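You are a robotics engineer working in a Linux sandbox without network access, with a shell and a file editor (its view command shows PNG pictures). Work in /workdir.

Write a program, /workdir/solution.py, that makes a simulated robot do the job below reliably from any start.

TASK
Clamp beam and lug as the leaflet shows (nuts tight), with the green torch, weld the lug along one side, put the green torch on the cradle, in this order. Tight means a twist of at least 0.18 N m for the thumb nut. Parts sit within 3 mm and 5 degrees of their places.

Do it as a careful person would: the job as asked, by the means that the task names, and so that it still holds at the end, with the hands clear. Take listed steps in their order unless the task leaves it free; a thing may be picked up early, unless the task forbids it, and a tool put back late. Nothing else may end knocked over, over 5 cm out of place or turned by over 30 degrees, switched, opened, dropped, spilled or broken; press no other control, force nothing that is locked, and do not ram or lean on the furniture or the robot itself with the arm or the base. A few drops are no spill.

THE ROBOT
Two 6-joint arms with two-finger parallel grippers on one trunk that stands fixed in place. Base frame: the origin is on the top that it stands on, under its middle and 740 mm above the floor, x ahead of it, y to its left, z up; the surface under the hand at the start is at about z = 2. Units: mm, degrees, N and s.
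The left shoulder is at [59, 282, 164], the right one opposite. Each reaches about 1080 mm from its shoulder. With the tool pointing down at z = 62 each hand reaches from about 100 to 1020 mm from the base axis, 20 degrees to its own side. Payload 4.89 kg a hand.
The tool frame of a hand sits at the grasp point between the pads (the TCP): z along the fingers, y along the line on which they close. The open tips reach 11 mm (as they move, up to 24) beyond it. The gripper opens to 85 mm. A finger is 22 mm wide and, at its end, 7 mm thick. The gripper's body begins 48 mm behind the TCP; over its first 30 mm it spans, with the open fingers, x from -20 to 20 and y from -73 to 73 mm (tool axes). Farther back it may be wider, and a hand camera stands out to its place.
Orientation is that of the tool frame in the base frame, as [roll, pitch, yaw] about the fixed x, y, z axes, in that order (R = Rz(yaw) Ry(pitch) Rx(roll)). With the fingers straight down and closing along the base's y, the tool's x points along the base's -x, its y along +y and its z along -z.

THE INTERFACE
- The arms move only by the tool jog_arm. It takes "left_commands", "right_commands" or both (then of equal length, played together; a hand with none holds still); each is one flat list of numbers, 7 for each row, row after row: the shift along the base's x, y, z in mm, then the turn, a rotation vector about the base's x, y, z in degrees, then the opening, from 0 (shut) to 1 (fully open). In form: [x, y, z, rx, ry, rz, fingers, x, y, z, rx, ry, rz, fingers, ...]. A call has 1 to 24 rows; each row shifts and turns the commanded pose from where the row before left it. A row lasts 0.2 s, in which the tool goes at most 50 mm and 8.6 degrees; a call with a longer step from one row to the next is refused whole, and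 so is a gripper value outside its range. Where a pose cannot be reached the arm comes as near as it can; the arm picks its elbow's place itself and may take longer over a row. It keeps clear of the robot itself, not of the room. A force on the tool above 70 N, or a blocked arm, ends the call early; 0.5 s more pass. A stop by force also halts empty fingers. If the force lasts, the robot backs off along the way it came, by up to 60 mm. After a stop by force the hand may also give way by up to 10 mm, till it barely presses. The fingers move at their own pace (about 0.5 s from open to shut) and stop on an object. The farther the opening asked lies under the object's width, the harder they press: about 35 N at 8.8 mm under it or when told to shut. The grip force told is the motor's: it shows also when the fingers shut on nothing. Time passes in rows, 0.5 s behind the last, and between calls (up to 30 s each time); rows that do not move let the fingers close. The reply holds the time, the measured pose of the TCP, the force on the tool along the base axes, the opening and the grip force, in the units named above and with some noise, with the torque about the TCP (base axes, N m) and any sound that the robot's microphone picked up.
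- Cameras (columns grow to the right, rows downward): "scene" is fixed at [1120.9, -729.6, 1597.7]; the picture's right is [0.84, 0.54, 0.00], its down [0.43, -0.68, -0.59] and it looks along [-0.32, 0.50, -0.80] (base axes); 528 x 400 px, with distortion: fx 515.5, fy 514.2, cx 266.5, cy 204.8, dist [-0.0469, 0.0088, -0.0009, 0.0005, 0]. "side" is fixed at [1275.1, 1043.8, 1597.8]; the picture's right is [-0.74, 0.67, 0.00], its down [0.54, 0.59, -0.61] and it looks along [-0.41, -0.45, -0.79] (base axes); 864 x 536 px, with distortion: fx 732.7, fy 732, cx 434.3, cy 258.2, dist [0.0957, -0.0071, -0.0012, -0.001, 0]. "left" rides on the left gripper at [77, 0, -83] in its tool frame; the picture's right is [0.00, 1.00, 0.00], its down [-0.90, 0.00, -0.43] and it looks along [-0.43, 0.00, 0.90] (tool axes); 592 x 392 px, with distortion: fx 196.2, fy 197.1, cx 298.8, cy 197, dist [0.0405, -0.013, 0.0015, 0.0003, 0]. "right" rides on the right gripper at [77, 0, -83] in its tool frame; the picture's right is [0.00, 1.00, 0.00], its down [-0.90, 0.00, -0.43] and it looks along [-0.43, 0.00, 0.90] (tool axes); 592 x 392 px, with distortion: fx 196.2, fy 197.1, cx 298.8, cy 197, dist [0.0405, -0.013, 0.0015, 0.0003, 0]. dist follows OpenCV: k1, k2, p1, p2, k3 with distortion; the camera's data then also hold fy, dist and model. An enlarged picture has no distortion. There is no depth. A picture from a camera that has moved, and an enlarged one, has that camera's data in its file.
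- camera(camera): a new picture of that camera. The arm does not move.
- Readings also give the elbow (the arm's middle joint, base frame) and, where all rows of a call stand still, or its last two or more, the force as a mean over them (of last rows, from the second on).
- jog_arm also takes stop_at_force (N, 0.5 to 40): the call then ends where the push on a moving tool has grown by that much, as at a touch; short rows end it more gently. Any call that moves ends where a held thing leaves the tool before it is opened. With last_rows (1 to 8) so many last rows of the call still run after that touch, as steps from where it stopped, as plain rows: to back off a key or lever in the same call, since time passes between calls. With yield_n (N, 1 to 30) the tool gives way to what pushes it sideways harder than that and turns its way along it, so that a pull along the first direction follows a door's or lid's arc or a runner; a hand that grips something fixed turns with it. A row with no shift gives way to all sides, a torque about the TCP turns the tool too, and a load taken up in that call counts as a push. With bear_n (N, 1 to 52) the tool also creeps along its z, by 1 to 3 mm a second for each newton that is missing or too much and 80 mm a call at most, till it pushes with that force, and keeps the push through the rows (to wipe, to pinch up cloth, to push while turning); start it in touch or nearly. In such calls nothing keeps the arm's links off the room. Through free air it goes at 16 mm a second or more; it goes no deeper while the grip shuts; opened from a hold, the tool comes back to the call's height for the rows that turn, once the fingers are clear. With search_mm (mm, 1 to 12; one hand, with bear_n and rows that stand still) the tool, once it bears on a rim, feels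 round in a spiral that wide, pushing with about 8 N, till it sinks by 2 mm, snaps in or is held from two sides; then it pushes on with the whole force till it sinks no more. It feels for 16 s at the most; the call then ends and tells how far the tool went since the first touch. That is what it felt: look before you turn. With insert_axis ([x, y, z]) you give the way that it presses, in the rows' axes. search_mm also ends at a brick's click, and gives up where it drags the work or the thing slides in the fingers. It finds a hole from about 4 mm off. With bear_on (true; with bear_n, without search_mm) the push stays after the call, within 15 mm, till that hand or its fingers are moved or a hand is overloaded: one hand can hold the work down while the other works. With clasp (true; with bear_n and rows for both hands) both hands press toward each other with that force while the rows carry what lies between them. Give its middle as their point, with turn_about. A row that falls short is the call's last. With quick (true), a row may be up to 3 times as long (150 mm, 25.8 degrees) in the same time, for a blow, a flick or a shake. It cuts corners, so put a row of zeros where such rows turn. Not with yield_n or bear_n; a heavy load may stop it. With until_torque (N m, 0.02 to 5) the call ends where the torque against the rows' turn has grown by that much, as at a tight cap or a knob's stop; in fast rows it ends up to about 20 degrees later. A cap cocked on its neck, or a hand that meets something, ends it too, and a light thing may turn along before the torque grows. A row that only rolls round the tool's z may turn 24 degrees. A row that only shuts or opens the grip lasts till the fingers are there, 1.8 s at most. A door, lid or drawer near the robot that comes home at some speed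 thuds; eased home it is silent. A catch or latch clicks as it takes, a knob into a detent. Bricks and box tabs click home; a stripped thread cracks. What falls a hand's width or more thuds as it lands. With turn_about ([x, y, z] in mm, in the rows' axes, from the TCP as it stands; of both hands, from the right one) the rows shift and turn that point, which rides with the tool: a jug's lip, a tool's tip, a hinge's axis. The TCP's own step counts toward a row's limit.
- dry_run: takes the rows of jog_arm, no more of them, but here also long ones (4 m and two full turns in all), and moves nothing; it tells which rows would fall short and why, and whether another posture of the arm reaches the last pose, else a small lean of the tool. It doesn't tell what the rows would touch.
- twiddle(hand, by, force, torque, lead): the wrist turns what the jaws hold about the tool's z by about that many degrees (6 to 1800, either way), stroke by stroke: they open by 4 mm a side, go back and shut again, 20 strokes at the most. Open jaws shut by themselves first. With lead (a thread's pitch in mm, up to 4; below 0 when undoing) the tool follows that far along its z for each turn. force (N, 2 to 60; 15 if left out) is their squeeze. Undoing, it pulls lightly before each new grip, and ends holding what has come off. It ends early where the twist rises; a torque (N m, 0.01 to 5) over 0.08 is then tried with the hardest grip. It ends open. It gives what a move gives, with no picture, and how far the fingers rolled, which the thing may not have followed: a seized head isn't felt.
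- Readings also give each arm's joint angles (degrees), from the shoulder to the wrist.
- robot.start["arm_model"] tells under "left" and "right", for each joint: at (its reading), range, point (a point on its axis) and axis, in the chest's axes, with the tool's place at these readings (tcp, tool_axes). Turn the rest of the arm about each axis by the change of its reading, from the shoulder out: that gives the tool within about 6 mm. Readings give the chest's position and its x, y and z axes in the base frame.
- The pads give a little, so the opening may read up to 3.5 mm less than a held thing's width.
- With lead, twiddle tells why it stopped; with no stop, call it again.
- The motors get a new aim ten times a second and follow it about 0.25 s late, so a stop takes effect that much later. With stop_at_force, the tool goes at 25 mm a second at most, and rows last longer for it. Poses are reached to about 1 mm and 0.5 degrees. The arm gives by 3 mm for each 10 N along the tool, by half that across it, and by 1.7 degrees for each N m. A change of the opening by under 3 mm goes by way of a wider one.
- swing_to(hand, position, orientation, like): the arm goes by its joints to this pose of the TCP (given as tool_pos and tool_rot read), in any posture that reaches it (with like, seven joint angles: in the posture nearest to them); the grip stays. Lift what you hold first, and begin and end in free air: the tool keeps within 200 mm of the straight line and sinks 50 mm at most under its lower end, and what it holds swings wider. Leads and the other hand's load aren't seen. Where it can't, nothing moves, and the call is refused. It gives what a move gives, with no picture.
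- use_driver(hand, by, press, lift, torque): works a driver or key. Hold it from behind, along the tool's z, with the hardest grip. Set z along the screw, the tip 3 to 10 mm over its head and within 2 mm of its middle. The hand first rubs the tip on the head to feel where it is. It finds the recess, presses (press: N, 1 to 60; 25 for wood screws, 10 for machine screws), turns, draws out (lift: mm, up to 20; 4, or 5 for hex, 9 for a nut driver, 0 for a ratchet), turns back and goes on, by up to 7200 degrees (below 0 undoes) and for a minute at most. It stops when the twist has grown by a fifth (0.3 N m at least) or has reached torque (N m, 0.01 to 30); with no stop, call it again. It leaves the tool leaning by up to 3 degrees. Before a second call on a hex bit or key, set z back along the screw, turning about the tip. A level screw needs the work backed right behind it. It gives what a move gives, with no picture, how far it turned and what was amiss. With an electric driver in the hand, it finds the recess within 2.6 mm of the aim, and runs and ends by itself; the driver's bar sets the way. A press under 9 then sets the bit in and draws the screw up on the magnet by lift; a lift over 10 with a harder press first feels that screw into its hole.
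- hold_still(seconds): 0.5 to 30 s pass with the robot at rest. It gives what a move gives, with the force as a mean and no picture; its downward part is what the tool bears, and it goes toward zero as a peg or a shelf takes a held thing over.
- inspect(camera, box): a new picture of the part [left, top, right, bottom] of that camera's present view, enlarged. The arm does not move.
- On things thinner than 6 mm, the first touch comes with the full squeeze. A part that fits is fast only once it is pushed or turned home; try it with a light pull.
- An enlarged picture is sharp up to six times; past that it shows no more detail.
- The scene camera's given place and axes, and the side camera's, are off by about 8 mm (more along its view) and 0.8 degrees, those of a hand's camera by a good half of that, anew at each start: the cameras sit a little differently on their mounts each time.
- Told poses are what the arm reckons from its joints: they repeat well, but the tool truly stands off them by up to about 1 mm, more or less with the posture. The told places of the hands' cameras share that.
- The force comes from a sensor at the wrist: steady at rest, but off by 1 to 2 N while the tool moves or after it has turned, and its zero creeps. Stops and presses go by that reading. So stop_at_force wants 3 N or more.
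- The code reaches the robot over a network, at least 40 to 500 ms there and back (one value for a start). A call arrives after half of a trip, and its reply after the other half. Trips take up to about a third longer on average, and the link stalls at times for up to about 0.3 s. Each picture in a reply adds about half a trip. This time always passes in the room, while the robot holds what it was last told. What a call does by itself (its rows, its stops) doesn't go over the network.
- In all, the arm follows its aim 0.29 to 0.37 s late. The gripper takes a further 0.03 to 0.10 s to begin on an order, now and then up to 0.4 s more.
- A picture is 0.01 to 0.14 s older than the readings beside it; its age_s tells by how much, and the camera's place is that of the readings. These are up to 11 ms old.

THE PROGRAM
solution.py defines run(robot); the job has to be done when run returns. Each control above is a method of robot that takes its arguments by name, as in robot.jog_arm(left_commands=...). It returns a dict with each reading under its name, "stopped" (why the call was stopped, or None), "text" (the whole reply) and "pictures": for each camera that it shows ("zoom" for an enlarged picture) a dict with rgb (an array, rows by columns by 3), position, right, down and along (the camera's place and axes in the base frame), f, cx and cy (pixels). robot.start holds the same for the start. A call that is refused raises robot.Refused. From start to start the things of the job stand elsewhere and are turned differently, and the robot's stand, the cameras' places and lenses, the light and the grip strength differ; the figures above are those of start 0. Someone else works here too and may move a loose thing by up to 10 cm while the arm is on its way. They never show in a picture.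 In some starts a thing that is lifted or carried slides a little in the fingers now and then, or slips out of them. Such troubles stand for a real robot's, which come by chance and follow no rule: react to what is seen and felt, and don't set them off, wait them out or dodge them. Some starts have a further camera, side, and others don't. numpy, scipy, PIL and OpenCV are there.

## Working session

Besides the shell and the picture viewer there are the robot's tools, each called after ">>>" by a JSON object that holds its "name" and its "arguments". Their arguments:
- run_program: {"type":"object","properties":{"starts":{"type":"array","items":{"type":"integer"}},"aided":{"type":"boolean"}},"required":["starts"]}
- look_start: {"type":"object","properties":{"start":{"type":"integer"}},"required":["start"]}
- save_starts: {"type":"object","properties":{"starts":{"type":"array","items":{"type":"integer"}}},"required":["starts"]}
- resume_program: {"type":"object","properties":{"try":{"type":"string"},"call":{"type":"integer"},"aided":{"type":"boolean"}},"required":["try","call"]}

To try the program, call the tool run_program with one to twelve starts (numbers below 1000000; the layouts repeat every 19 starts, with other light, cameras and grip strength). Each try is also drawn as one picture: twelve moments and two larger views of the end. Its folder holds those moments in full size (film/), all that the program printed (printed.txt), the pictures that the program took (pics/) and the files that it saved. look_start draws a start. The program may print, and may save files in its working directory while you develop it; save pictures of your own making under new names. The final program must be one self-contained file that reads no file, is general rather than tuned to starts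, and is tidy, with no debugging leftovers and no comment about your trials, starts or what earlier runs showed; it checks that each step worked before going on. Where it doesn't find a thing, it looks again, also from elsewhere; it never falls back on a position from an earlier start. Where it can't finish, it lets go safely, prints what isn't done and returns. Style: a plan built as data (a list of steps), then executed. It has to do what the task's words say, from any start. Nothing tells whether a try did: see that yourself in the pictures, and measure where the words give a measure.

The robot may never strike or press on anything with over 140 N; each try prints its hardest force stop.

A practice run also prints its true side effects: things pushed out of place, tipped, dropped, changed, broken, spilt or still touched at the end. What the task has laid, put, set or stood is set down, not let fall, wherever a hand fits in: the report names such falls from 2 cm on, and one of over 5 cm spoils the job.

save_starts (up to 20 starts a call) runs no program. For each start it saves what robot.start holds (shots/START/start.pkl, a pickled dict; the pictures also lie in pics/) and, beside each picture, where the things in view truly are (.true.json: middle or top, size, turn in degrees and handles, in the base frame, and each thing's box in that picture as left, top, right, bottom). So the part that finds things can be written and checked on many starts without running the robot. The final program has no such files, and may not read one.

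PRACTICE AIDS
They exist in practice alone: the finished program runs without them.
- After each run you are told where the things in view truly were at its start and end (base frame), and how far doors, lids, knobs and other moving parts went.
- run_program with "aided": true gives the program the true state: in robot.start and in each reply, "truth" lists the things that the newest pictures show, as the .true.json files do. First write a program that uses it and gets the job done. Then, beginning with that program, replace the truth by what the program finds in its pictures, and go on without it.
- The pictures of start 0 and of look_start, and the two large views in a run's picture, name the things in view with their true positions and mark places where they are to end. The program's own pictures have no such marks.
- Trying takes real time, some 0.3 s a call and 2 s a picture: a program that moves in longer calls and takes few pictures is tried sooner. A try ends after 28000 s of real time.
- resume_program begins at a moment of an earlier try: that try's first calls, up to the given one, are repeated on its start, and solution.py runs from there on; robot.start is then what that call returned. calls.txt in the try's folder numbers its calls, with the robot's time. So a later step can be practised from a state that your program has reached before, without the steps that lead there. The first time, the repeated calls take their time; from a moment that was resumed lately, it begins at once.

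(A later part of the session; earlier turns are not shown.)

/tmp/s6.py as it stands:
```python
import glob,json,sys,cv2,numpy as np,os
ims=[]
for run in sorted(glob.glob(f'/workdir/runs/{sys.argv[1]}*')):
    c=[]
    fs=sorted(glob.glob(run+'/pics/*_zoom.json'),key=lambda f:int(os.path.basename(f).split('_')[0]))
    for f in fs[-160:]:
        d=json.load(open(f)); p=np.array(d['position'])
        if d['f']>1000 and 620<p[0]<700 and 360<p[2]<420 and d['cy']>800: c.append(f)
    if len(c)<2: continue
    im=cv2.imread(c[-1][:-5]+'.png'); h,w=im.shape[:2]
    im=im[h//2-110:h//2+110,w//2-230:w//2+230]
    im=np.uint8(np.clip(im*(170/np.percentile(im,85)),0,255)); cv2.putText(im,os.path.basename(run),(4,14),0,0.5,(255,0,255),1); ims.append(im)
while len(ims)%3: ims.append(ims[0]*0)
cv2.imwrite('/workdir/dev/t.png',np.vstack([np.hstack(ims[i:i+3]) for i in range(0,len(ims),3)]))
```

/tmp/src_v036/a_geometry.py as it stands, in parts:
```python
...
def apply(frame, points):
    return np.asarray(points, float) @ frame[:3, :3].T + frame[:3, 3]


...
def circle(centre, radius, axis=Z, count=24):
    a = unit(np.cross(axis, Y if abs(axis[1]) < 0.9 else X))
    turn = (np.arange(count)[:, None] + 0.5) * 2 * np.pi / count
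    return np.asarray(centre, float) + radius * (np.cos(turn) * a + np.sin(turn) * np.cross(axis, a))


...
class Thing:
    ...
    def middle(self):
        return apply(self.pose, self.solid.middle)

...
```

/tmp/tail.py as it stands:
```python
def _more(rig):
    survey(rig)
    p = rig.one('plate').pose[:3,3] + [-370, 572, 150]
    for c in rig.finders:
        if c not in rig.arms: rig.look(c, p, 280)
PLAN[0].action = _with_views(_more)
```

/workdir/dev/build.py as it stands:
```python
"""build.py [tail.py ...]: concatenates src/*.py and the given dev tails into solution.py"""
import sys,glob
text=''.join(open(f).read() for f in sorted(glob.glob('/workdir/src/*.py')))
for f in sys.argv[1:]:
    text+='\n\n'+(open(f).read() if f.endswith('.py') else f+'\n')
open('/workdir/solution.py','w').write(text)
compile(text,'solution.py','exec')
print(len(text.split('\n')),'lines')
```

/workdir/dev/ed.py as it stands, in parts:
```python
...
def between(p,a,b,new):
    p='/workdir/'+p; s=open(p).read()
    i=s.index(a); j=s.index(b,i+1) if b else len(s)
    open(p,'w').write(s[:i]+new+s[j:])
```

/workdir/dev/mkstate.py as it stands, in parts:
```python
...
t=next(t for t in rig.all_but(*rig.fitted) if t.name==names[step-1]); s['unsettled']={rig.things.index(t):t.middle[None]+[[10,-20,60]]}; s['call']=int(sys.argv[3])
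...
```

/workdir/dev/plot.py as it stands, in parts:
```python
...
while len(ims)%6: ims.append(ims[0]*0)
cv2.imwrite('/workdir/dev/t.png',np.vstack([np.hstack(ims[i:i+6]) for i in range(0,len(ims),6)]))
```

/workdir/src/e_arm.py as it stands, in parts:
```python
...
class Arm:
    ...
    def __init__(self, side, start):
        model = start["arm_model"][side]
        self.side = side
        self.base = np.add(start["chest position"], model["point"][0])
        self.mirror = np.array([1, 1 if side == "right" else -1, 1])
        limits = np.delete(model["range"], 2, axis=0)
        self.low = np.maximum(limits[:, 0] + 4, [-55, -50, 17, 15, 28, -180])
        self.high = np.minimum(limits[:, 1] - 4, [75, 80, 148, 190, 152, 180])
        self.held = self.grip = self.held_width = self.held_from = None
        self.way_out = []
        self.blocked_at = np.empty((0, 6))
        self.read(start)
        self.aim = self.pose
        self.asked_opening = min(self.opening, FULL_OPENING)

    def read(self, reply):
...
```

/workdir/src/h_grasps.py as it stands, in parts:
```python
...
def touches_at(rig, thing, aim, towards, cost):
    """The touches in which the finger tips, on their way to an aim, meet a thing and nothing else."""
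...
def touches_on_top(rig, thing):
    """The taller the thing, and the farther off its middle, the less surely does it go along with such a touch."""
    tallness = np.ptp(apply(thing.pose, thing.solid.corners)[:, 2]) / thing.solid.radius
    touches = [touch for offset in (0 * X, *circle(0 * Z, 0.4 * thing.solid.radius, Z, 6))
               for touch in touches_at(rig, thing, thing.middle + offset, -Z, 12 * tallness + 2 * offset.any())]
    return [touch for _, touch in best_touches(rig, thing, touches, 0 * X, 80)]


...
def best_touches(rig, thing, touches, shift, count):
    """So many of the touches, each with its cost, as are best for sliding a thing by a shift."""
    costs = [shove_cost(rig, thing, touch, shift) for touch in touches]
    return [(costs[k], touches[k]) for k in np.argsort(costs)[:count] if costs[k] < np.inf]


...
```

```bash
cd /workdir && python - <<'E'
exec(open('dev/ed.py').read())
between('src/h_grasps.py','def touches_on_top','def shove_cost','''def touches_on_top(rig, thing):
    """Only a thing that lies flat goes along with such a touch, and most surely with one at its middle."""
    height = np.ptp(apply(thing.pose, thing.solid.corners)[:, 2])
    if height > thing.solid.radius / 2:
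        return []
    touches = [touch for offset in (0 * X, *circle(0 * Z, 0.4 * thing.solid.radius, Z, 6))
               for touch in touches_at(rig, thing, thing.middle + offset, -Z, height / 10 + 2 * offset.any())]
    return [touch for _, touch in best_touches(rig, thing, touches, 0 * X, 80)]


''')
E
python dev/build.py dev/h.py "RESUME=('037_start169',7); LAST=8"
```

```text
2336 lines
```

>>> {"name": "resume_program", "arguments": {"try": "036_start169", "call": 493}}

```text
start 169: the program ran to its end; ended at 1337 s after 186 calls; force stops 0; side effects: lw card was pushed out of place; picture: runs/040_start169/film.png
truly, at the start (base frame, mm): beam shoe middle [723.0, -21.0, 30.0], turned 178.0 degrees; forked strap middle [693.0, -148.0, 24.0], turned -104.0 degrees; beam shoe middle [610.0, -84.0, 61.0], turned 90.0 degrees; forked strap middle [389.0, -153.0, 24.0], turned 69.0 degrees; narrow beam middle [684.0, 197.0, 40.0], turned 110.0 degrees; lifting lug middle [390.0, 460.0, 49.0], turned 90.0 degrees; thumb nut middle [659.0, 354.0, 9.0], turned 34.0 degrees; thumb nut middle [462.0, 500.0, 9.0], turned 179.0 degrees; green torch middle [553.0, 532.0, 63.0], turned 115.0 degrees; cradle top [553.0, 532.0, 69.0], turned 115.0 degrees; green torch trigger middle [551.0, 552.0, 85.0], slid to -0.0 (shut 0.0, open 5.0); leaflet middle [189.0, -130.0, 133.0], turned 96.0 degrees
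truly, at the end (base frame, mm): beam shoe middle [490.0, 306.0, 89.0], turned 89.0 degrees; forked strap middle [490.0, 121.0, 151.0], turned -90.0 degrees; beam shoe middle [490.0, 94.0, 89.0], turned -91.0 degrees; forked strap middle [489.0, 279.0, 151.0], turned 90.0 degrees; narrow beam middle [490.0, 200.0, 92.0], turned 90.0 degrees; lifting lug middle [390.0, 460.0, 49.0], turned 90.0 degrees; thumb nut middle [490.0, 80.0, 149.0], turned 64.0 degrees; thumb nut middle [490.0, 320.0, 149.0], turned -110.0 degrees; green torch middle [553.0, 532.0, 63.0], turned 115.0 degrees; cradle top [553.0, 532.0, 69.0], turned 115.0 degrees; green torch trigger middle [551.0, 552.0, 85.0], slid to -0.0 (shut 0.0, open 5.0); weld card middle [274.0, 282.0, 84.0], turned 99.0 degrees; leaflet middle [189.0, -130.0, 133.0], turned 96.0 degrees
truly, parts that move: green torch trigger slides from 0 (shut) to 5 (open) mm: -0 at the start, -0 to -0 on the way, -0 at the end; bench welder switch turns from 0 (shut) to 90 (open) degrees: 90 at the start, 90 to 90 on the way, 90 at the end
```

```bash
cd /workdir && grep -E "PLAN|leant|find nut|!!|END" runs/040_start169/log.txt | cut -c1-150; python dev/build.py && awk 'length>120' solution.py | wc -l && python -m py_compile solution.py && grep -n -i -E "pickle|open\(|truth|DEV|debug|start [0-9]|TODO" solution.py; rm -rf /tmp/src_v041; cp -r src /tmp/src_v041; cp solution.py /tmp/solution_v041.py
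```

```text
 find nut False 10 views  30s
 find nut False 22 views  37s
 find nut True 22 views [458.7 499.3   6.3] h83.3 t41.2 0.52/644 42s
 PLAN nut SHOVE [459. 505.  13.]
 PLAN PUSH left c0.0 by [ 17. -17.   0.] at [449. 540.  30.] lean 60 75s
 find nut True 10 views [469.6 483.9   6.7] h-21.9 t42.8 0.67/434 6s
 PLAN nut SHOVE [470. 490.  13.]
 PLAN PUSH left c1.0 by [ -5. -13.   0.] at [501. 499.  30.] lean 60 65s
 find nut True 10 views [467.5 479.3   0. ] h32.2 t0.0 0.79/652 1s
 PLAN nut [468. 479.   9.] left w29 STOP to [660.3 370.    0. ] h10.0 t0.0 cost 12.0 (4.0 1.0) lean 25 25 16s
 find nut True 10 views [659.6 369.3   0. ] h-60.6 t0.2 0.82/750 0s
 PLAN nut [660. 369.   9.] left w29  to [490.3 320.1 147. ] h-50.0 t0.0 cost 0.6 (0.5 0.0) lean 0 0 1s
END call 679 769s
2165 lines
0
```

>>> {"name": "run_program", "arguments": {"starts": [170,171,172,173,174,175,176,177,178,179,180,188]}}

```text
start 170: the program ran to its end; ended at 1224 s after 520 calls; force stops 0; side effects: none; picture: runs/041_start170/film.png
truly, at the start (base frame, mm): beam shoe middle [696.0, -166.0, 59.0], turned -146.0 degrees; forked strap middle [535.0, -44.0, 47.0], turned 90.0 degrees; beam shoe middle [691.0, -93.0, 55.0], turned -97.0 degrees; forked strap middle [368.0, -36.0, 24.0], turned -39.0 degrees; narrow beam middle [645.0, 125.0, 40.0], turned 83.0 degrees; lifting lug middle [390.0, 510.0, 49.0], turned 90.0 degrees; thumb nut middle [596.0, 508.0, 9.0], turned -114.0 degrees; thumb nut middle [660.0, 417.0, 9.0], turned 177.0 degrees; green torch middle [553.0, 582.0, 63.0], turned 115.0 degrees; cradle top [553.0, 582.0, 69.0], turned 115.0 degrees; green torch trigger middle [551.0, 602.0, 85.0], slid to -0.0 (shut 0.0, open 5.0); leaflet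 middle [173.0, -60.0, 133.0], turned 90.0 degrees
truly, at the end (base frame, mm): beam shoe middle [490.0, 356.0, 89.0], turned 90.0 degrees; forked strap middle [490.0, 329.0, 151.0], turned 90.0 degrees; beam shoe middle [490.0, 144.0, 89.0], turned -90.0 degrees; forked strap middle [490.0, 171.0, 151.0], turned -91.0 degrees; narrow beam middle [490.0, 251.0, 92.0], turned 90.0 degrees; lifting lug middle [491.0, 251.0, 173.0], turned -90.0 degrees; thumb nut middle [490.0, 370.0, 149.0], turned -114.0 degrees; thumb nut middle [490.0, 130.0, 149.0], turned -160.0 degrees; green torch middle [553.0, 581.0, 63.0], turned 115.0 degrees; cradle top [553.0, 582.0, 69.0], turned 115.0 degrees; weld card middle [199.0, 333.0, 84.0], turned 90.0 degrees; leaflet middle [173.0, -60.0, 133.0], turned 90.0 degrees
truly, parts that move: green torch trigger slides from 0 (shut) to 5 (open) mm: -0 at the start, -0 to 5 on the way, -0 at the end; bench welder switch turns from 0 (shut) to 90 (open) degrees: 90 at the start, 90 to 90 on the way, 90 at the end

start 171: the program ran to its end; ended at 1138 s after 624 calls; force stops 0; side effects: none; picture: runs/041_start171/film.png
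truly, at the start (base frame, mm): beam shoe middle [377.0, 31.0, 30.0], turned -69.0 degrees; forked strap middle [589.0, -181.0, 30.0], turned 104.0 degrees; beam shoe middle [649.0, 154.0, 30.0], turned -83.0 degrees; forked strap middle [667.0, -41.0, 30.0], turned 172.0 degrees; narrow beam middle [673.0, 254.0, 40.0], turned 107.0 degrees; lifting lug middle [390.0, 510.0, 49.0], turned 90.0 degrees; thumb nut middle [655.0, 498.0, 9.0], turned -53.0 degrees; thumb nut middle [572.0, 469.0, 9.0], turned 76.0 degrees; green torch middle [553.0, 582.0, 63.0], turned 115.0 degrees; cradle top [553.0, 582.0, 69.0], turned 115.0 degrees; leaflet middle [214.0, -113.0, 133.0], turned 87.0 degrees; green torch trigger middle [551.0, 602.0, 85.0], slid to -0.0 (shut 0.0, open 5.0); weld card middle [191.0, 330.0, 84.0], turned 90.0 degrees
truly, at the end (base frame, mm): beam shoe middle [490.0, 356.0, 89.0], turned 90.0 degrees; forked strap middle [490.0, 329.0, 151.0], turned 90.0 degrees; beam shoe middle [490.0, 144.0, 89.0], turned -91.0 degrees; forked strap middle [490.0, 171.0, 151.0], turned -91.0 degrees; narrow beam middle [490.0, 250.0, 92.0], turned 90.0 degrees; lifting lug middle [490.0, 251.0, 173.0], turned -90.0 degrees; thumb nut middle [490.0, 130.0, 149.0], turned -40.0 degrees; thumb nut middle [490.0, 370.0, 149.0], turned 35.0 degrees; green torch middle [554.0, 583.0, 63.0], turned 115.0 degrees; cradle top [553.0, 582.0, 69.0], turned 115.0 degrees; leaflet middle [214.0, -113.0, 133.0], turned 87.0 degrees; weld card middle [201.0, 335.0, 84.0], turned 90.0 degrees
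truly, parts that move: green torch trigger slides from 0 (shut) to 5 (open) mm: -0 at the start, -0 to 5 on the way, -0 at the end; bench welder switch turns from 0 (shut) to 90 (open) degrees: 90 at the start, 90 to 90 on the way, 90 at the end
put the second strap on its stud: the strap slipped out of the fingers

start 172: the program ran to its end; ended at 1463 s after 694 calls; force stops 0; side effects: none; picture: runs/041_start172/film.png
truly, at the start (base frame, mm): beam shoe middle [596.0, -191.0, 59.0], turned 103.0 degrees; forked strap middle [474.0, -102.0, 47.0], turned -83.0 degrees; beam shoe middle [675.0, -179.0, 54.0], turned -176.0 degrees; forked strap middle [376.0, 45.0, 24.0], turned -29.0 degrees; narrow beam middle [644.0, 142.0, 40.0], turned 108.0 degrees; lifting lug middle [390.0, 510.0, 49.0], turned 90.0 degrees; thumb nut middle [683.0, 303.0, 9.0], turned -129.0 degrees; thumb nut middle [707.0, 404.0, 9.0], turned 6.0 degrees; green torch middle [553.0, 582.0, 63.0], turned 115.0 degrees; cradle top [553.0, 582.0, 69.0], turned 115.0 degrees; weld card middle [191.0, 330.0, 84.0], turned 90.0 degrees; leaflet middle [173.0, -66.0, 133.0], turned 85.0 degrees
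truly, at the end (base frame, mm): beam shoe middle [490.0, 356.0, 89.0], turned 90.0 degrees; forked strap middle [490.0, 329.0, 151.0], turned 90.0 degrees; beam shoe middle [490.0, 144.0, 89.0], turned -91.0 degrees; forked strap middle [490.0, 171.0, 151.0], turned -91.0 degrees; narrow beam middle [489.0, 250.0, 92.0], turned 90.0 degrees; lifting lug middle [490.0, 250.0, 173.0], turned -89.0 degrees; thumb nut middle [490.0, 130.0, 149.0], turned -109.0 degrees; thumb nut middle [490.0, 370.0, 149.0], turned 151.0 degrees; green torch middle [553.0, 582.0, 63.0], turned 115.0 degrees; cradle top [553.0, 582.0, 69.0], turned 115.0 degrees; weld card middle [199.0, 340.0, 84.0], turned 90.0 degrees; leaflet middle [173.0, -66.0, 133.0], turned 85.0 degrees
truly, parts that move: green torch trigger slides from 0 (shut) to 5 (open) mm: -0 at the start, -0 to 5 on the way, -0 at the end; bench welder switch turns from 0 (shut) to 90 (open) degrees: 90 at the start, 90 to 90 on the way, 90 at the end
put the first strap on its stud: the strap is no longer held as it was taken
put the first strap on its stud: the strap slipped out of the fingers
screw the first nut tight: the nut slipped out of the fingers

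start 173: the program ran to its end; ended at 1160 s after 615 calls; force stops 0; side effects: none; picture: runs/041_start173/film.png
truly, at the start (base frame, mm): beam shoe middle [619.0, -331.0, 30.0], turned -148.0 degrees; forked strap middle [365.0, 12.0, 24.0], turned -88.0 degrees; beam shoe middle [409.0, -149.0, 59.0], turned 39.0 degrees; forked strap middle [652.0, -63.0, 24.0], turned -12.0 degrees; narrow beam middle [632.0, 192.0, 40.0], turned 90.0 degrees; lifting lug middle [390.0, 410.0, 49.0], turned 90.0 degrees; thumb nut middle [711.0, 336.0, 9.0], turned 136.0 degrees; thumb nut middle [650.0, 351.0, 9.0], turned -50.0 degrees; green torch middle [553.0, 482.0, 63.0], turned 115.0 degrees; cradle top [553.0, 482.0, 69.0], turned 115.0 degrees; weld card middle [191.0, 230.0, 84.0], turned 90.0 degrees; leaflet middle [187.0, -142.0, 133.0], turned 90.0 degrees; green torch trigger middle [551.0, 502.0, 85.0], slid to -0.0 (shut 0.0, open 5.0); bench welder switch middle [296.0, 682.0, 188.0], turned to 90.0 degrees (shut 0.0, open 90.0)
truly, at the end (base frame, mm): beam shoe middle [490.0, 256.0, 89.0], turned 89.0 degrees; forked strap middle [490.0, 229.0, 151.0], turned 89.0 degrees; beam shoe middle [490.0, 44.0, 89.0], turned -91.0 degrees; forked strap middle [490.0, 71.0, 151.0], turned -91.0 degrees; narrow beam middle [489.0, 150.0, 92.0], turned 90.0 degrees; lifting lug middle [490.0, 151.0, 173.0], turned -90.0 degrees; thumb nut middle [490.0, 270.0, 149.0], turned -119.0 degrees; thumb nut middle [489.0, 30.0, 149.0], turned -22.0 degrees; green torch middle [553.0, 482.0, 63.0], turned 115.0 degrees; cradle top [553.0, 482.0, 69.0], turned 115.0 degrees; leaflet middle [187.0, -142.0, 133.0], turned 90.0 degrees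; weld card middle [199.0, 236.0, 84.0], turned 88.0 degrees
truly, parts that move: green torch trigger slides from 0 (shut) to 5 (open) mm: -0 at the start, -0 to 5 on the way, -0 at the end; bench welder switch turns from 0 (shut) to 90 (open) degrees: 90 at the start, 90 to 90 on the way, 90 at the end

start 174: the program ran to its end; ended at 1064 s after 576 calls; force stops 0; side effects: none; picture: runs/041_start174/film.png
truly, at the start (base frame, mm): beam shoe middle [610.0, -119.0, 61.0], turned 90.0 degrees; forked strap middle [395.0, -105.0, 24.0], turned -113.0 degrees; beam shoe middle [614.0, 105.0, 33.0], turned -160.0 degrees; forked strap middle [539.0, -123.0, 47.0], turned -92.0 degrees; narrow beam middle [669.0, 273.0, 40.0], turned -107.0 degrees; lifting lug middle [390.0, 510.0, 49.0], turned 90.0 degrees; thumb nut middle [695.0, 109.0, 9.0], turned 125.0 degrees; thumb nut middle [554.0, 479.0, 9.0], turned 109.0 degrees; green torch middle [553.0, 582.0, 63.0], turned 115.0 degrees; cradle top [553.0, 582.0, 69.0], turned 115.0 degrees; green torch trigger middle [551.0, 602.0, 85.0], slid to -0.0 (shut 0.0, open 5.0); leaflet middle [197.0, -92.0, 133.0], turned 101.0 degrees
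truly, at the end (base frame, mm): beam shoe middle [490.0, 144.0, 89.0], turned -91.0 degrees; forked strap middle [490.0, 170.0, 151.0], turned -91.0 degrees; beam shoe middle [490.0, 356.0, 89.0], turned 90.0 degrees; forked strap middle [490.0, 329.0, 151.0], turned 90.0 degrees; narrow beam middle [489.0, 250.0, 92.0], turned 90.0 degrees; lifting lug middle [490.0, 250.0, 173.0], turned -90.0 degrees; thumb nut middle [490.0, 130.0, 149.0], turned -172.0 degrees; thumb nut middle [490.0, 370.0, 149.0], turned 123.0 degrees; green torch middle [553.0, 583.0, 63.0], turned 115.0 degrees; cradle top [553.0, 582.0, 69.0], turned 115.0 degrees; weld card middle [199.0, 335.0, 84.0], turned 90.0 degrees; leaflet middle [197.0, -92.0, 133.0], turned 101.0 degrees
truly, parts that move: green torch trigger slides from 0 (shut) to 5 (open) mm: -0 at the start, -0 to 5 on the way, -0 at the end; bench welder switch turns from 0 (shut) to 90 (open) degrees: 90 at the start, 90 to 90 on the way, 90 at the end
stand the second shoe in its ringed holes: the shoe is not where it was

start 175: the program ran to its end; ended at 1101 s after 592 calls; force stops 0; side effects: none; picture: runs/041_start175/film.png
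truly, at the start (base frame, mm): beam shoe middle [659.0, -260.0, 61.0], turned 174.0 degrees; forked strap middle [374.0, -47.0, 24.0], turned -72.0 degrees; beam shoe middle [671.0, -70.0, 60.0], turned -74.0 degrees; forked strap middle [396.0, -198.0, 24.0], turned -148.0 degrees; narrow beam middle [686.0, 89.0, 40.0], turned 97.0 degrees; lifting lug middle [390.0, 410.0, 49.0], turned 90.0 degrees; thumb nut middle [693.0, 439.0, 9.0], turned 23.0 degrees; thumb nut middle [648.0, 283.0, 9.0], turned -74.0 degrees; green torch middle [553.0, 482.0, 63.0], turned 115.0 degrees; cradle top [553.0, 482.0, 69.0], turned 115.0 degrees; weld card middle [191.0, 230.0, 84.0], turned 90.0 degrees; leaflet middle [184.0, -143.0, 133.0], turned 91.0 degrees; green torch trigger middle [551.0, 502.0, 85.0], slid to -0.0 (shut 0.0, open 5.0); bench welder switch middle [296.0, 682.0, 188.0], turned to 90.0 degrees (shut 0.0, open 90.0)
truly, at the end (base frame, mm): beam shoe middle [490.0, 256.0, 89.0], turned 90.0 degrees; forked strap middle [490.0, 70.0, 151.0], turned -91.0 degrees; beam shoe middle [490.0, 44.0, 89.0], turned -91.0 degrees; forked strap middle [490.0, 230.0, 151.0], turned 90.0 degrees; narrow beam middle [490.0, 150.0, 92.0], turned 90.0 degrees; lifting lug middle [490.0, 150.0, 173.0], turned -90.0 degrees; thumb nut middle [490.0, 270.0, 149.0], turned 27.0 degrees; thumb nut middle [490.0, 30.0, 149.0], turned -51.0 degrees; green torch middle [553.0, 483.0, 63.0], turned 115.0 degrees; cradle top [553.0, 482.0, 69.0], turned 115.0 degrees; leaflet middle [184.0, -143.0, 133.0], turned 91.0 degrees; weld card middle [199.0, 237.0, 84.0], turned 88.0 degrees
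truly, parts that move: green torch trigger slides from 0 (shut) to 5 (open) mm: -0 at the start, -0 to 5 on the way, -0 at the end; bench welder switch turns from 0 (shut) to 90 (open) degrees: 90 at the start, 90 to 90 on the way, 90 at the end
stand the second shoe in its ringed holes: the shoe slipped out of the fingers

start 176: the program ran to its end; ended at 1093 s after 591 calls; force stops 0; side effects: none; picture: runs/041_start176/film.png
truly, at the start (base frame, mm): beam shoe middle [681.0, -14.0, 59.0], turned -151.0 degrees; forked strap middle [635.0, -152.0, 33.0], turned -32.0 degrees; beam shoe middle [421.0, 27.0, 30.0], turned -152.0 degrees; forked strap middle [552.0, -32.0, 47.0], turned -23.0 degrees; narrow beam middle [697.0, 254.0, 40.0], turned -96.0 degrees; lifting lug middle [390.0, 510.0, 49.0], turned 90.0 degrees; thumb nut middle [637.0, 446.0, 9.0], turned -50.0 degrees; thumb nut middle [713.0, 578.0, 9.0], turned -36.0 degrees; green torch middle [553.0, 582.0, 63.0], turned 115.0 degrees; cradle top [553.0, 582.0, 69.0], turned 115.0 degrees; leaflet middle [205.0, -67.0, 133.0], turned 88.0 degrees; green torch trigger middle [551.0, 602.0, 85.0], slid to -0.0 (shut 0.0, open 5.0)
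truly, at the end (base frame, mm): beam shoe middle [490.0, 144.0, 89.0], turned -89.0 degrees; forked strap middle [490.0, 329.0, 151.0], turned 91.0 degrees; beam shoe middle [490.0, 356.0, 89.0], turned 91.0 degrees; forked strap middle [490.0, 171.0, 151.0], turned -89.0 degrees; narrow beam middle [489.0, 250.0, 92.0], turned 90.0 degrees; lifting lug middle [490.0, 250.0, 173.0], turned -92.0 degrees; thumb nut middle [490.0, 130.0, 149.0], turned -50.0 degrees; thumb nut middle [490.0, 370.0, 149.0], turned -30.0 degrees; green torch middle [554.0, 582.0, 63.0], turned 115.0 degrees; cradle top [553.0, 582.0, 69.0], turned 115.0 degrees; weld card middle [201.0, 337.0, 84.0], turned 90.0 degrees; leaflet middle [205.0, -67.0, 133.0], turned 88.0 degrees
truly, parts that move: green torch trigger slides from 0 (shut) to 5 (open) mm: -0 at the start, -0 to 5 on the way, -0 at the end; bench welder switch turns from 0 (shut) to 90 (open) degrees: 90 at the start, 90 to 90 on the way, 90 at the end
screw the second nut tight: the nut slipped out of the fingers

start 177: the program ran to its end; ended at 1177 s after 606 calls; force stops 0; side effects: none; picture: runs/041_start177/film.png
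truly, at the start (base frame, mm): beam shoe middle [687.0, -134.0, 59.0], turned 136.0 degrees; forked strap middle [544.0, -111.0, 47.0], turned -168.0 degrees; beam shoe middle [680.0, 28.0, 59.0], turned -150.0 degrees; forked strap middle [403.0, 1.0, 24.0], turned 84.0 degrees; narrow beam middle [641.0, 244.0, 40.0], turned 94.0 degrees; lifting lug middle [390.0, 510.0, 49.0], turned 90.0 degrees; thumb nut middle [563.0, 451.0, 9.0], turned 12.0 degrees; thumb nut middle [660.0, 481.0, 9.0], turned -175.0 degrees; green torch middle [553.0, 582.0, 63.0], turned 115.0 degrees; cradle top [553.0, 582.0, 69.0], turned 115.0 degrees; leaflet middle [196.0, -66.0, 133.0], turned 95.0 degrees; green torch trigger middle [551.0, 602.0, 85.0], slid to -0.0 (shut 0.0, open 5.0); weld card middle [191.0, 330.0, 84.0], turned 90.0 degrees
truly, at the end (base frame, mm): beam shoe middle [490.0, 144.0, 89.0], turned -91.0 degrees; forked strap middle [490.0, 171.0, 151.0], turned -90.0 degrees; beam shoe middle [490.0, 356.0, 89.0], turned 90.0 degrees; forked strap middle [490.0, 329.0, 151.0], turned 90.0 degrees; narrow beam middle [490.0, 250.0, 92.0], turned 90.0 degrees; lifting lug middle [490.0, 249.0, 173.0], turned -90.0 degrees; thumb nut middle [490.0, 370.0, 149.0], turned 29.0 degrees; thumb nut middle [490.0, 130.0, 149.0], turned -164.0 degrees; green torch middle [553.0, 583.0, 63.0], turned 115.0 degrees; cradle top [553.0, 582.0, 69.0], turned 115.0 degrees; weld card middle [200.0, 333.0, 84.0], turned 90.0 degrees; leaflet middle [196.0, -66.0, 133.0], turned 95.0 degrees
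truly, parts that move: green torch trigger slides from 0 (shut) to 5 (open) mm: -0 at the start, -0 to 5 on the way, -0 at the end; bench welder switch turns from 0 (shut) to 90 (open) degrees: 90 at the start, 90 to 90 on the way, 90 at the end
stand the second shoe in its ringed holes: the shoe is not where it was
stand the second shoe in its ringed holes: the shoe slipped out of the fingers
put the first strap on its stud: the strap slipped out of the fingers
screw the first nut tight: the nut slipped out of the fingers

start 178: the program ran to its end; ended at 1244 s after 674 calls; force stops 0; side effects: none; picture: runs/041_start178/film.png
truly, at the start (base frame, mm): beam shoe middle [397.0, -168.0, 30.0], turned -76.0 degrees; forked strap middle [356.0, 257.0, 24.0], turned -88.0 degrees; beam shoe middle [610.0, -84.0, 61.0], turned 90.0 degrees; forked strap middle [470.0, -94.0, 47.0], turned 90.0 degrees; narrow beam middle [663.0, 68.0, 40.0], turned 86.0 degrees; lifting lug middle [390.0, 460.0, 49.0], turned 90.0 degrees; thumb nut middle [460.0, 479.0, 9.0], turned 17.0 degrees; thumb nut middle [642.0, 347.0, 9.0], turned 116.0 degrees; green torch middle [553.0, 532.0, 63.0], turned 115.0 degrees; cradle top [553.0, 532.0, 69.0], turned 115.0 degrees; weld card middle [191.0, 280.0, 84.0], turned 90.0 degrees; leaflet middle [180.0, -118.0, 133.0], turned 92.0 degrees
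truly, at the end (base frame, mm): beam shoe middle [490.0, 306.0, 89.0], turned 89.0 degrees; forked strap middle [490.0, 121.0, 151.0], turned -90.0 degrees; beam shoe middle [490.0, 94.0, 89.0], turned -90.0 degrees; forked strap middle [489.0, 279.0, 151.0], turned 90.0 degrees; narrow beam middle [489.0, 200.0, 92.0], turned 90.0 degrees; lifting lug middle [490.0, 200.0, 173.0], turned -90.0 degrees; thumb nut middle [490.0, 320.0, 149.0], turned 145.0 degrees; thumb nut middle [490.0, 80.0, 149.0], turned 133.0 degrees; green torch middle [553.0, 531.0, 63.0], turned 115.0 degrees; cradle top [553.0, 532.0, 69.0], turned 115.0 degrees; leaflet middle [180.0, -118.0, 133.0], turned 92.0 degrees; weld card middle [200.0, 281.0, 84.0], turned 90.0 degrees
truly, parts that move: green torch trigger slides from 0 (shut) to 5 (open) mm: -0 at the start, -0 to 5 on the way, -0 at the end; bench welder switch turns from 0 (shut) to 90 (open) degrees: 90 at the start, 90 to 90 on the way, 90 at the end
stand the second shoe in its ringed holes: the shoe is not where it was

start 179: the program ran to its end; ended at 1344 s after 760 calls; force stops 0; side effects: none; picture: runs/041_start179/film.png
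truly, at the start (base frame, mm): beam shoe middle [683.0, -189.0, 30.0], turned 75.0 degrees; forked strap middle [564.0, -200.0, 23.0], turned -126.0 degrees; beam shoe middle [628.0, 98.0, 30.0], turned -83.0 degrees; forked strap middle [302.0, 342.0, 24.0], turned -23.0 degrees; narrow beam middle [660.0, 259.0, 40.0], turned 103.0 degrees; lifting lug middle [390.0, 510.0, 49.0], turned 90.0 degrees; thumb nut middle [677.0, 416.0, 9.0], turned 48.0 degrees; thumb nut middle [701.0, 526.0, 9.0], turned -162.0 degrees; green torch middle [553.0, 582.0, 63.0], turned 115.0 degrees; cradle top [553.0, 582.0, 69.0], turned 115.0 degrees; leaflet middle [215.0, -102.0, 133.0], turned 91.0 degrees; green torch trigger middle [551.0, 602.0, 85.0], slid to -0.0 (shut 0.0, open 5.0)
truly, at the end (base frame, mm): beam shoe middle [490.0, 356.0, 89.0], turned 90.0 degrees; forked strap middle [490.0, 329.0, 151.0], turned 90.0 degrees; beam shoe middle [490.0, 144.0, 89.0], turned -90.0 degrees; forked strap middle [490.0, 171.0, 151.0], turned -90.0 degrees; narrow beam middle [490.0, 250.0, 92.0], turned 90.0 degrees; lifting lug middle [490.0, 250.0, 173.0], turned -90.0 degrees; thumb nut middle [490.0, 130.0, 149.0], turned 65.0 degrees; thumb nut middle [490.0, 370.0, 149.0], turned -156.0 degrees; green torch middle [553.0, 582.0, 63.0], turned 115.0 degrees; cradle top [553.0, 582.0, 69.0], turned 115.0 degrees; leaflet middle [215.0, -102.0, 133.0], turned 91.0 degrees; weld card middle [200.0, 332.0, 84.0], turned 90.0 degrees
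truly, parts that move: green torch trigger slides from 0 (shut) to 5 (open) mm: -0 at the start, -0 to 5 on the way, -0 at the end; bench welder switch turns from 0 (shut) to 90 (open) degrees: 90 at the start, 90 to 90 on the way, 90 at the end

start 180: the program ran to its end; ended at 1131 s after 539 calls; force stops 0; side effects: none; picture: runs/041_start180/film.png
truly, at the start (base frame, mm): beam shoe middle [591.0, -198.0, 59.0], turned 136.0 degrees; forked strap middle [702.0, -94.0, 24.0], turned 103.0 degrees; beam shoe middle [652.0, 33.0, 59.0], turned -84.0 degrees; forked strap middle [423.0, -90.0, 32.0], turned 179.0 degrees; narrow beam middle [668.0, 291.0, 40.0], turned 70.0 degrees; lifting lug middle [390.0, 510.0, 49.0], turned 90.0 degrees; thumb nut middle [508.0, 476.0, 9.0], turned -123.0 degrees; thumb nut middle [584.0, 451.0, 9.0], turned 63.0 degrees; green torch middle [553.0, 582.0, 63.0], turned 115.0 degrees; cradle top [553.0, 582.0, 69.0], turned 115.0 degrees; leaflet middle [198.0, -45.0, 133.0], turned 79.0 degrees; green torch trigger middle [551.0, 602.0, 85.0], slid to -0.0 (shut 0.0, open 5.0)
truly, at the end (base frame, mm): beam shoe middle [490.0, 144.0, 89.0], turned -90.0 degrees; forked strap middle [490.0, 171.0, 151.0], turned -89.0 degrees; beam shoe middle [490.0, 356.0, 89.0], turned 91.0 degrees; forked strap middle [489.0, 330.0, 151.0], turned 91.0 degrees; narrow beam middle [490.0, 251.0, 92.0], turned -90.0 degrees; lifting lug middle [489.0, 250.0, 173.0], turned -90.0 degrees; thumb nut middle [490.0, 370.0, 149.0], turned -125.0 degrees; thumb nut middle [490.0, 130.0, 149.0], turned 26.0 degrees; green torch middle [554.0, 583.0, 63.0], turned 115.0 degrees; cradle top [553.0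, 582.0, 69.0], turned 115.0 degrees; weld card middle [200.0, 332.0, 84.0], turned 90.0 degrees; leaflet middle [198.0, -45.0, 133.0], turned 79.0 degrees
truly, parts that move: green torch trigger slides from 0 (shut) to 5 (open) mm: -0 at the start, -0 to 5 on the way, -0 at the end; bench welder switch turns from 0 (shut) to 90 (open) degrees: 90 at the start, 90 to 90 on the way, 90 at the end
put the first strap on its stud: the strap slipped out of the fingers

start 188: the program ran to its end; ended at 1019 s after 542 calls; force stops 0; side effects: none; picture: runs/041_start188/film.png
truly, at the start (base frame, mm): beam shoe middle [723.0, -21.0, 30.0], turned 178.0 degrees; forked strap middle [693.0, -148.0, 24.0], turned -104.0 degrees; beam shoe middle [610.0, -84.0, 61.0], turned 90.0 degrees; forked strap middle [389.0, -153.0, 24.0], turned 69.0 degrees; narrow beam middle [684.0, 197.0, 40.0], turned 110.0 degrees; lifting lug middle [390.0, 460.0, 49.0], turned 90.0 degrees; thumb nut middle [659.0, 354.0, 9.0], turned 34.0 degrees; thumb nut middle [462.0, 500.0, 9.0], turned 179.0 degrees; green torch middle [553.0, 532.0, 63.0], turned 115.0 degrees; cradle top [553.0, 532.0, 69.0], turned 115.0 degrees; green torch trigger middle [551.0, 552.0, 85.0], slid to -0.0 (shut 0.0, open 5.0); leaflet middle [189.0, -130.0, 133.0], turned 96.0 degrees
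truly, at the end (base frame, mm): beam shoe middle [490.0, 306.0, 89.0], turned 90.0 degrees; forked strap middle [491.0, 121.0, 151.0], turned -91.0 degrees; beam shoe middle [490.0, 94.0, 89.0], turned -91.0 degrees; forked strap middle [491.0, 279.0, 151.0], turned 90.0 degrees; narrow beam middle [490.0, 201.0, 92.0], turned 90.0 degrees; lifting lug middle [390.0, 460.0, 49.0], turned 90.0 degrees; thumb nut middle [490.0, 80.0, 149.0], turned 75.0 degrees; thumb nut middle [444.0, 486.0, 9.0], turned 174.0 degrees; green torch middle [553.0, 532.0, 63.0], turned 115.0 degrees; cradle top [553.0, 532.0, 69.0], turned 115.0 degrees; leaflet middle [189.0, -130.0, 133.0], turned 96.0 degrees; weld card middle [200.0, 278.0, 84.0], turned 90.0 degrees
truly, parts that move: green torch trigger slides from 0 (shut) to 5 (open) mm: -0 at the start, -0 to -0 on the way, -0 at the end; bench welder switch turns from 0 (shut) to 90 (open) degrees: 90 at the start, 90 to 90 on the way, 90 at the end
screw the second nut tight: no hand can get at the nut as it lies
screw the second nut tight: no hand can get at the nut as it lies
Not done: screw the second nut tight; set the lug into the forks; weld the lug along one side; put the torch on its cradle
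```

```bash
cd /workdir && python /tmp/s6.py 041 && cp dev/t.png dev/t_beads.png; awk '{print $1,$2,$4}' runs/041_start188/calls.txt | awk '{if($3==p){n++}else{if(p)printf "%s:%s@%s x%d; ",s,substr(p,1,4),t,n; p=$3;n=1;s=$1;t=int($2)}}' | tail -c 1500
```

```text
jog_@504 x1; 335:hold@506 x1; 336:insp@506 x4; 340:jog_@509 x1; 341:hold@510 x1; 342:insp@510 x4; 346:jog_@512 x1; 347:hold@514 x1; 348:jog_@516 x4; 352:insp@526 x10; 362:jog_@530 x2; 364:hold@537 x1; 365:insp@537 x4; 369:jog_@539 x1; 370:hold@541 x1; 371:jog_@545 x3; 374:hold@551 x1; 375:insp@551 x3; 378:jog_@560 x1; 379:hold@561 x1; 380:insp@561 x4; 384:jog_@564 x1; 385:hold@565 x1; 386:insp@565 x4; 390:jog_@568 x1; 391:hold@569 x1; 392:jog_@573 x3; 395:hold@578 x1; 396:insp@579 x4; 400:jog_@584 x1; 401:insp@584 x6; 407:jog_@592 x2; 409:hold@596 x1; 410:insp@597 x4; 414:jog_@599 x1; 415:hold@600 x1; 416:jog_@605 x3; 419:hold@611 x1; 420:insp@611 x3; 423:jog_@621 x1; 424:hold@622 x1; 425:insp@622 x2; 427:jog_@624 x1; 428:hold@625 x1; 429:insp@626 x2; 431:jog_@628 x1; 432:hold@629 x1; 433:insp@629 x2; 435:jog_@631 x1; 436:hold@632 x1; 437:jog_@634 x1; 438:twid@697 x2; 440:jog_@758 x2; 442:hold@761 x1; 443:insp@762 x4; 447:jog_@767 x1; 448:insp@768 x6; 454:jog_@800 x2; 456:hold@805 x1; 457:jog_@810 x1; 458:hold@811 x1; 459:jog_@813 x1; 460:hold@814 x1; 461:jog_@816 x3; 464:insp@823 x10; 474:jog_@858 x2; 476:hold@865 x1; 477:jog_@869 x1; 478:hold@871 x1; 479:jog_@872 x1; 480:hold@873 x1; 481:jog_@875 x3; 484:insp@883 x10; 494:jog_@917 x2; 496:hold@921 x1; 497:jog_@926 x1; 498:hold@927 x1; 499:jog_@929 x1; 500:hold@930 x1; 501:jog_@932 x3; 504:insp@938 x22; 526:jog_@991 x2; 528:hold@994 x1; 529:jog_@998 x2; 531:hold@1003 x1; 532:jog_@1005 x1; 533:hold@1006 x1; 534:jog_@1011 x3; 
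```

View /workdir/dev/t_beads.png

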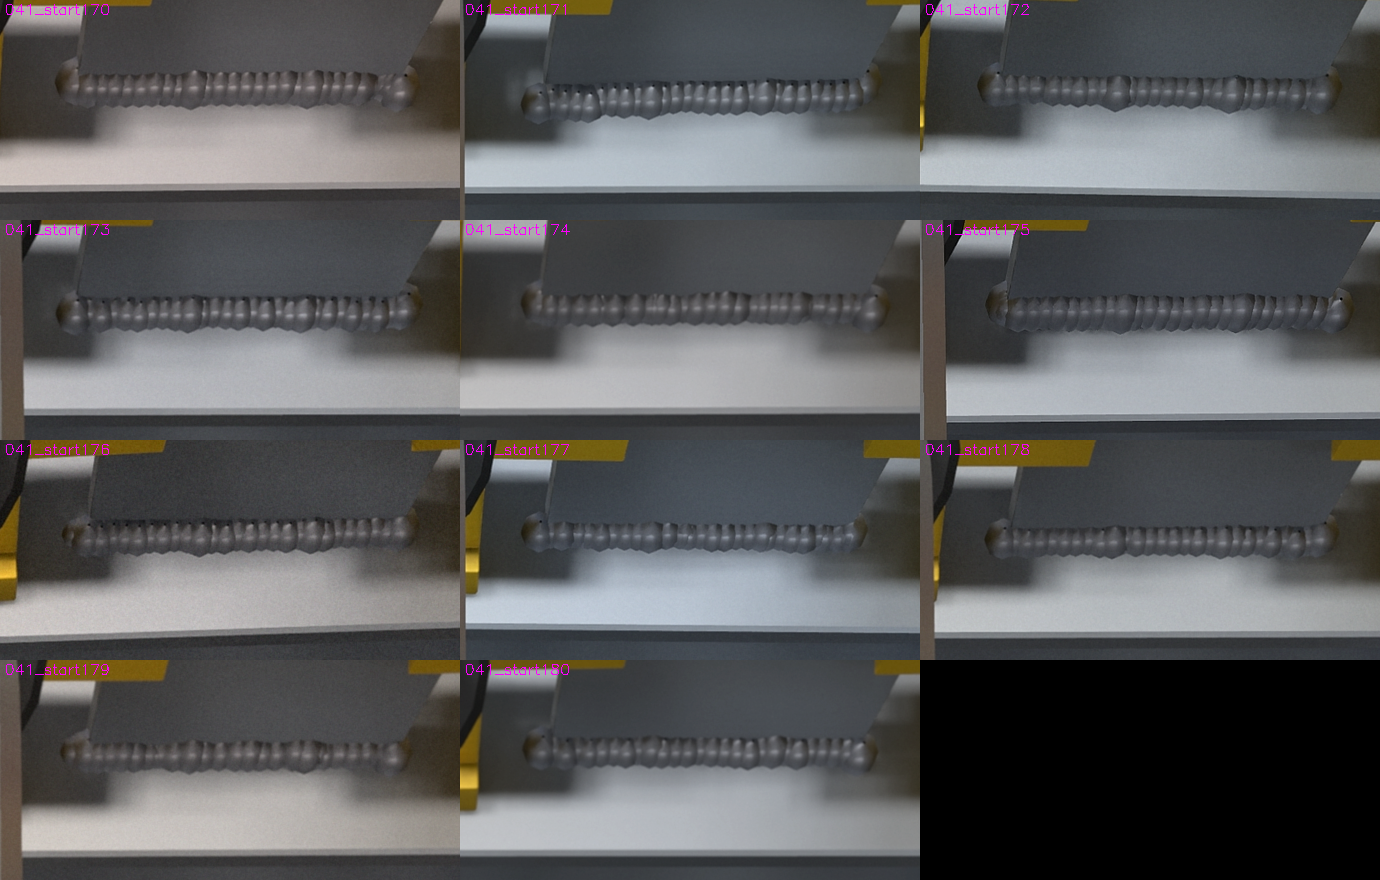

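```bash
cd /workdir && cat dev/mkstate.py; cat > /tmp/v5.py <<'E'
import json,cv2,numpy as np,os
d='/workdir/runs/041_start188/pics/'
rows=[]
for base in (448,464,484,504):
    row=[]
    for k in range(base,base+10):
        f=d+f'{k:03d}_zoom.json'
        if not os.path.exists(f): continue
        j=json.load(open(f)); R=np.array([j['right'],j['down'],j['along']]); 
        def pr(p):
            q=R@(np.array(p)-j['position']); return np.array([j['cx'],j['cy']])+j['f']*q[:2]/q[2],q[2]
        c,dep=pr([465,495,15]); im=cv2.imread(f.replace('json','png'))
        if not(0<c[0]<im.shape[1] and 0<c[1]<im.shape[0]): continue
        sc=130/(75*j['f']/dep)
        M=np.array([[sc,0,150-sc*c[0]],[0,sc,130-sc*c[1]]]); w=cv2.warpAffine(im,M,(300,260),flags=cv2.INTER_CUBIC)
        p=M@np.append(pr([462,500,17])[0],1); cv2.drawMarker(w,tuple(p.astype(int)),(255,0,255),0,8)
        cv2.putText(w,str(k),(4,14),0,0.5,(255,0,255),1); row.append(w)
    row=(row+[np.zeros((260,300,3),np.uint8)]*5)[:5]
    rows.append(np.hstack(row))
cv2.imwrite('/workdir/dev/t.png',np.vstack(rows))
E
ls runs/041_start188/pics | tail -150 | grep json | tr '\n' ' ' | sed 's/_zoom.json//g'
```

```text
"""mkstate.py surveyrun step: a state with everything before that step seated"""
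exec(open('/workdir/dev/load.py').read())
run,step=sys.argv[1],int(sys.argv[2])
s=pickle.load(open(f'/workdir/runs/{run}/state1.pkl','rb')); rig=restore(run,s)
names=('shoe','shoe','beam','strap','strap','nut','nut','lug')
for name in names[:step-1]:
    t=next(t for t in rig.all_but(*rig.fitted) if t.name==name); t.pose=shifted(free_seats(rig,name)[0].pose,-7*Z*(name=='nut')); rig.fitted.append(t)
s['things']=[(t.name,t.pose) for t in rig.things]; s['fitted']=[rig.things.index(t) for t in rig.fitted]
t=next(t for t in rig.all_but(*rig.fitted) if t.name==names[step-1]); s['unsettled']={rig.things.index(t):t.middle[None]+[[10,-20,60]]}; s['call']=int(sys.argv[3])
pickle.dump(s,open(f'/workdir/runs/{run}/state{step}.pkl','wb'))
444 445 446 447 452 453 454 455 462 463 464 467 468 471 472 476 477 488 489 490 491 493 494 495 496 497 498 510 511 512 513 514 515 516 517 518 519 531 532 533 534 535 536 537 538 539 540 552 553 554 555 556 557 558 559 560 561 562 563 564 565 566 567 568 570 571 572 573 574 586 587 588 589 590 591 
```

```bash
cd /workdir && sed -i 's/for base in (448,464,484,504)/for base in (493,510,531,552)/; s/row=(row+\[np.zeros((260,300,3),np.uint8)\]\*5)\[:5\]/row=(row[-4:]+[np.zeros((260,300,3),np.uint8)]*4)[:4]/' /tmp/v5.py && python /tmp/v5.py
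```

```text
(no output)
```

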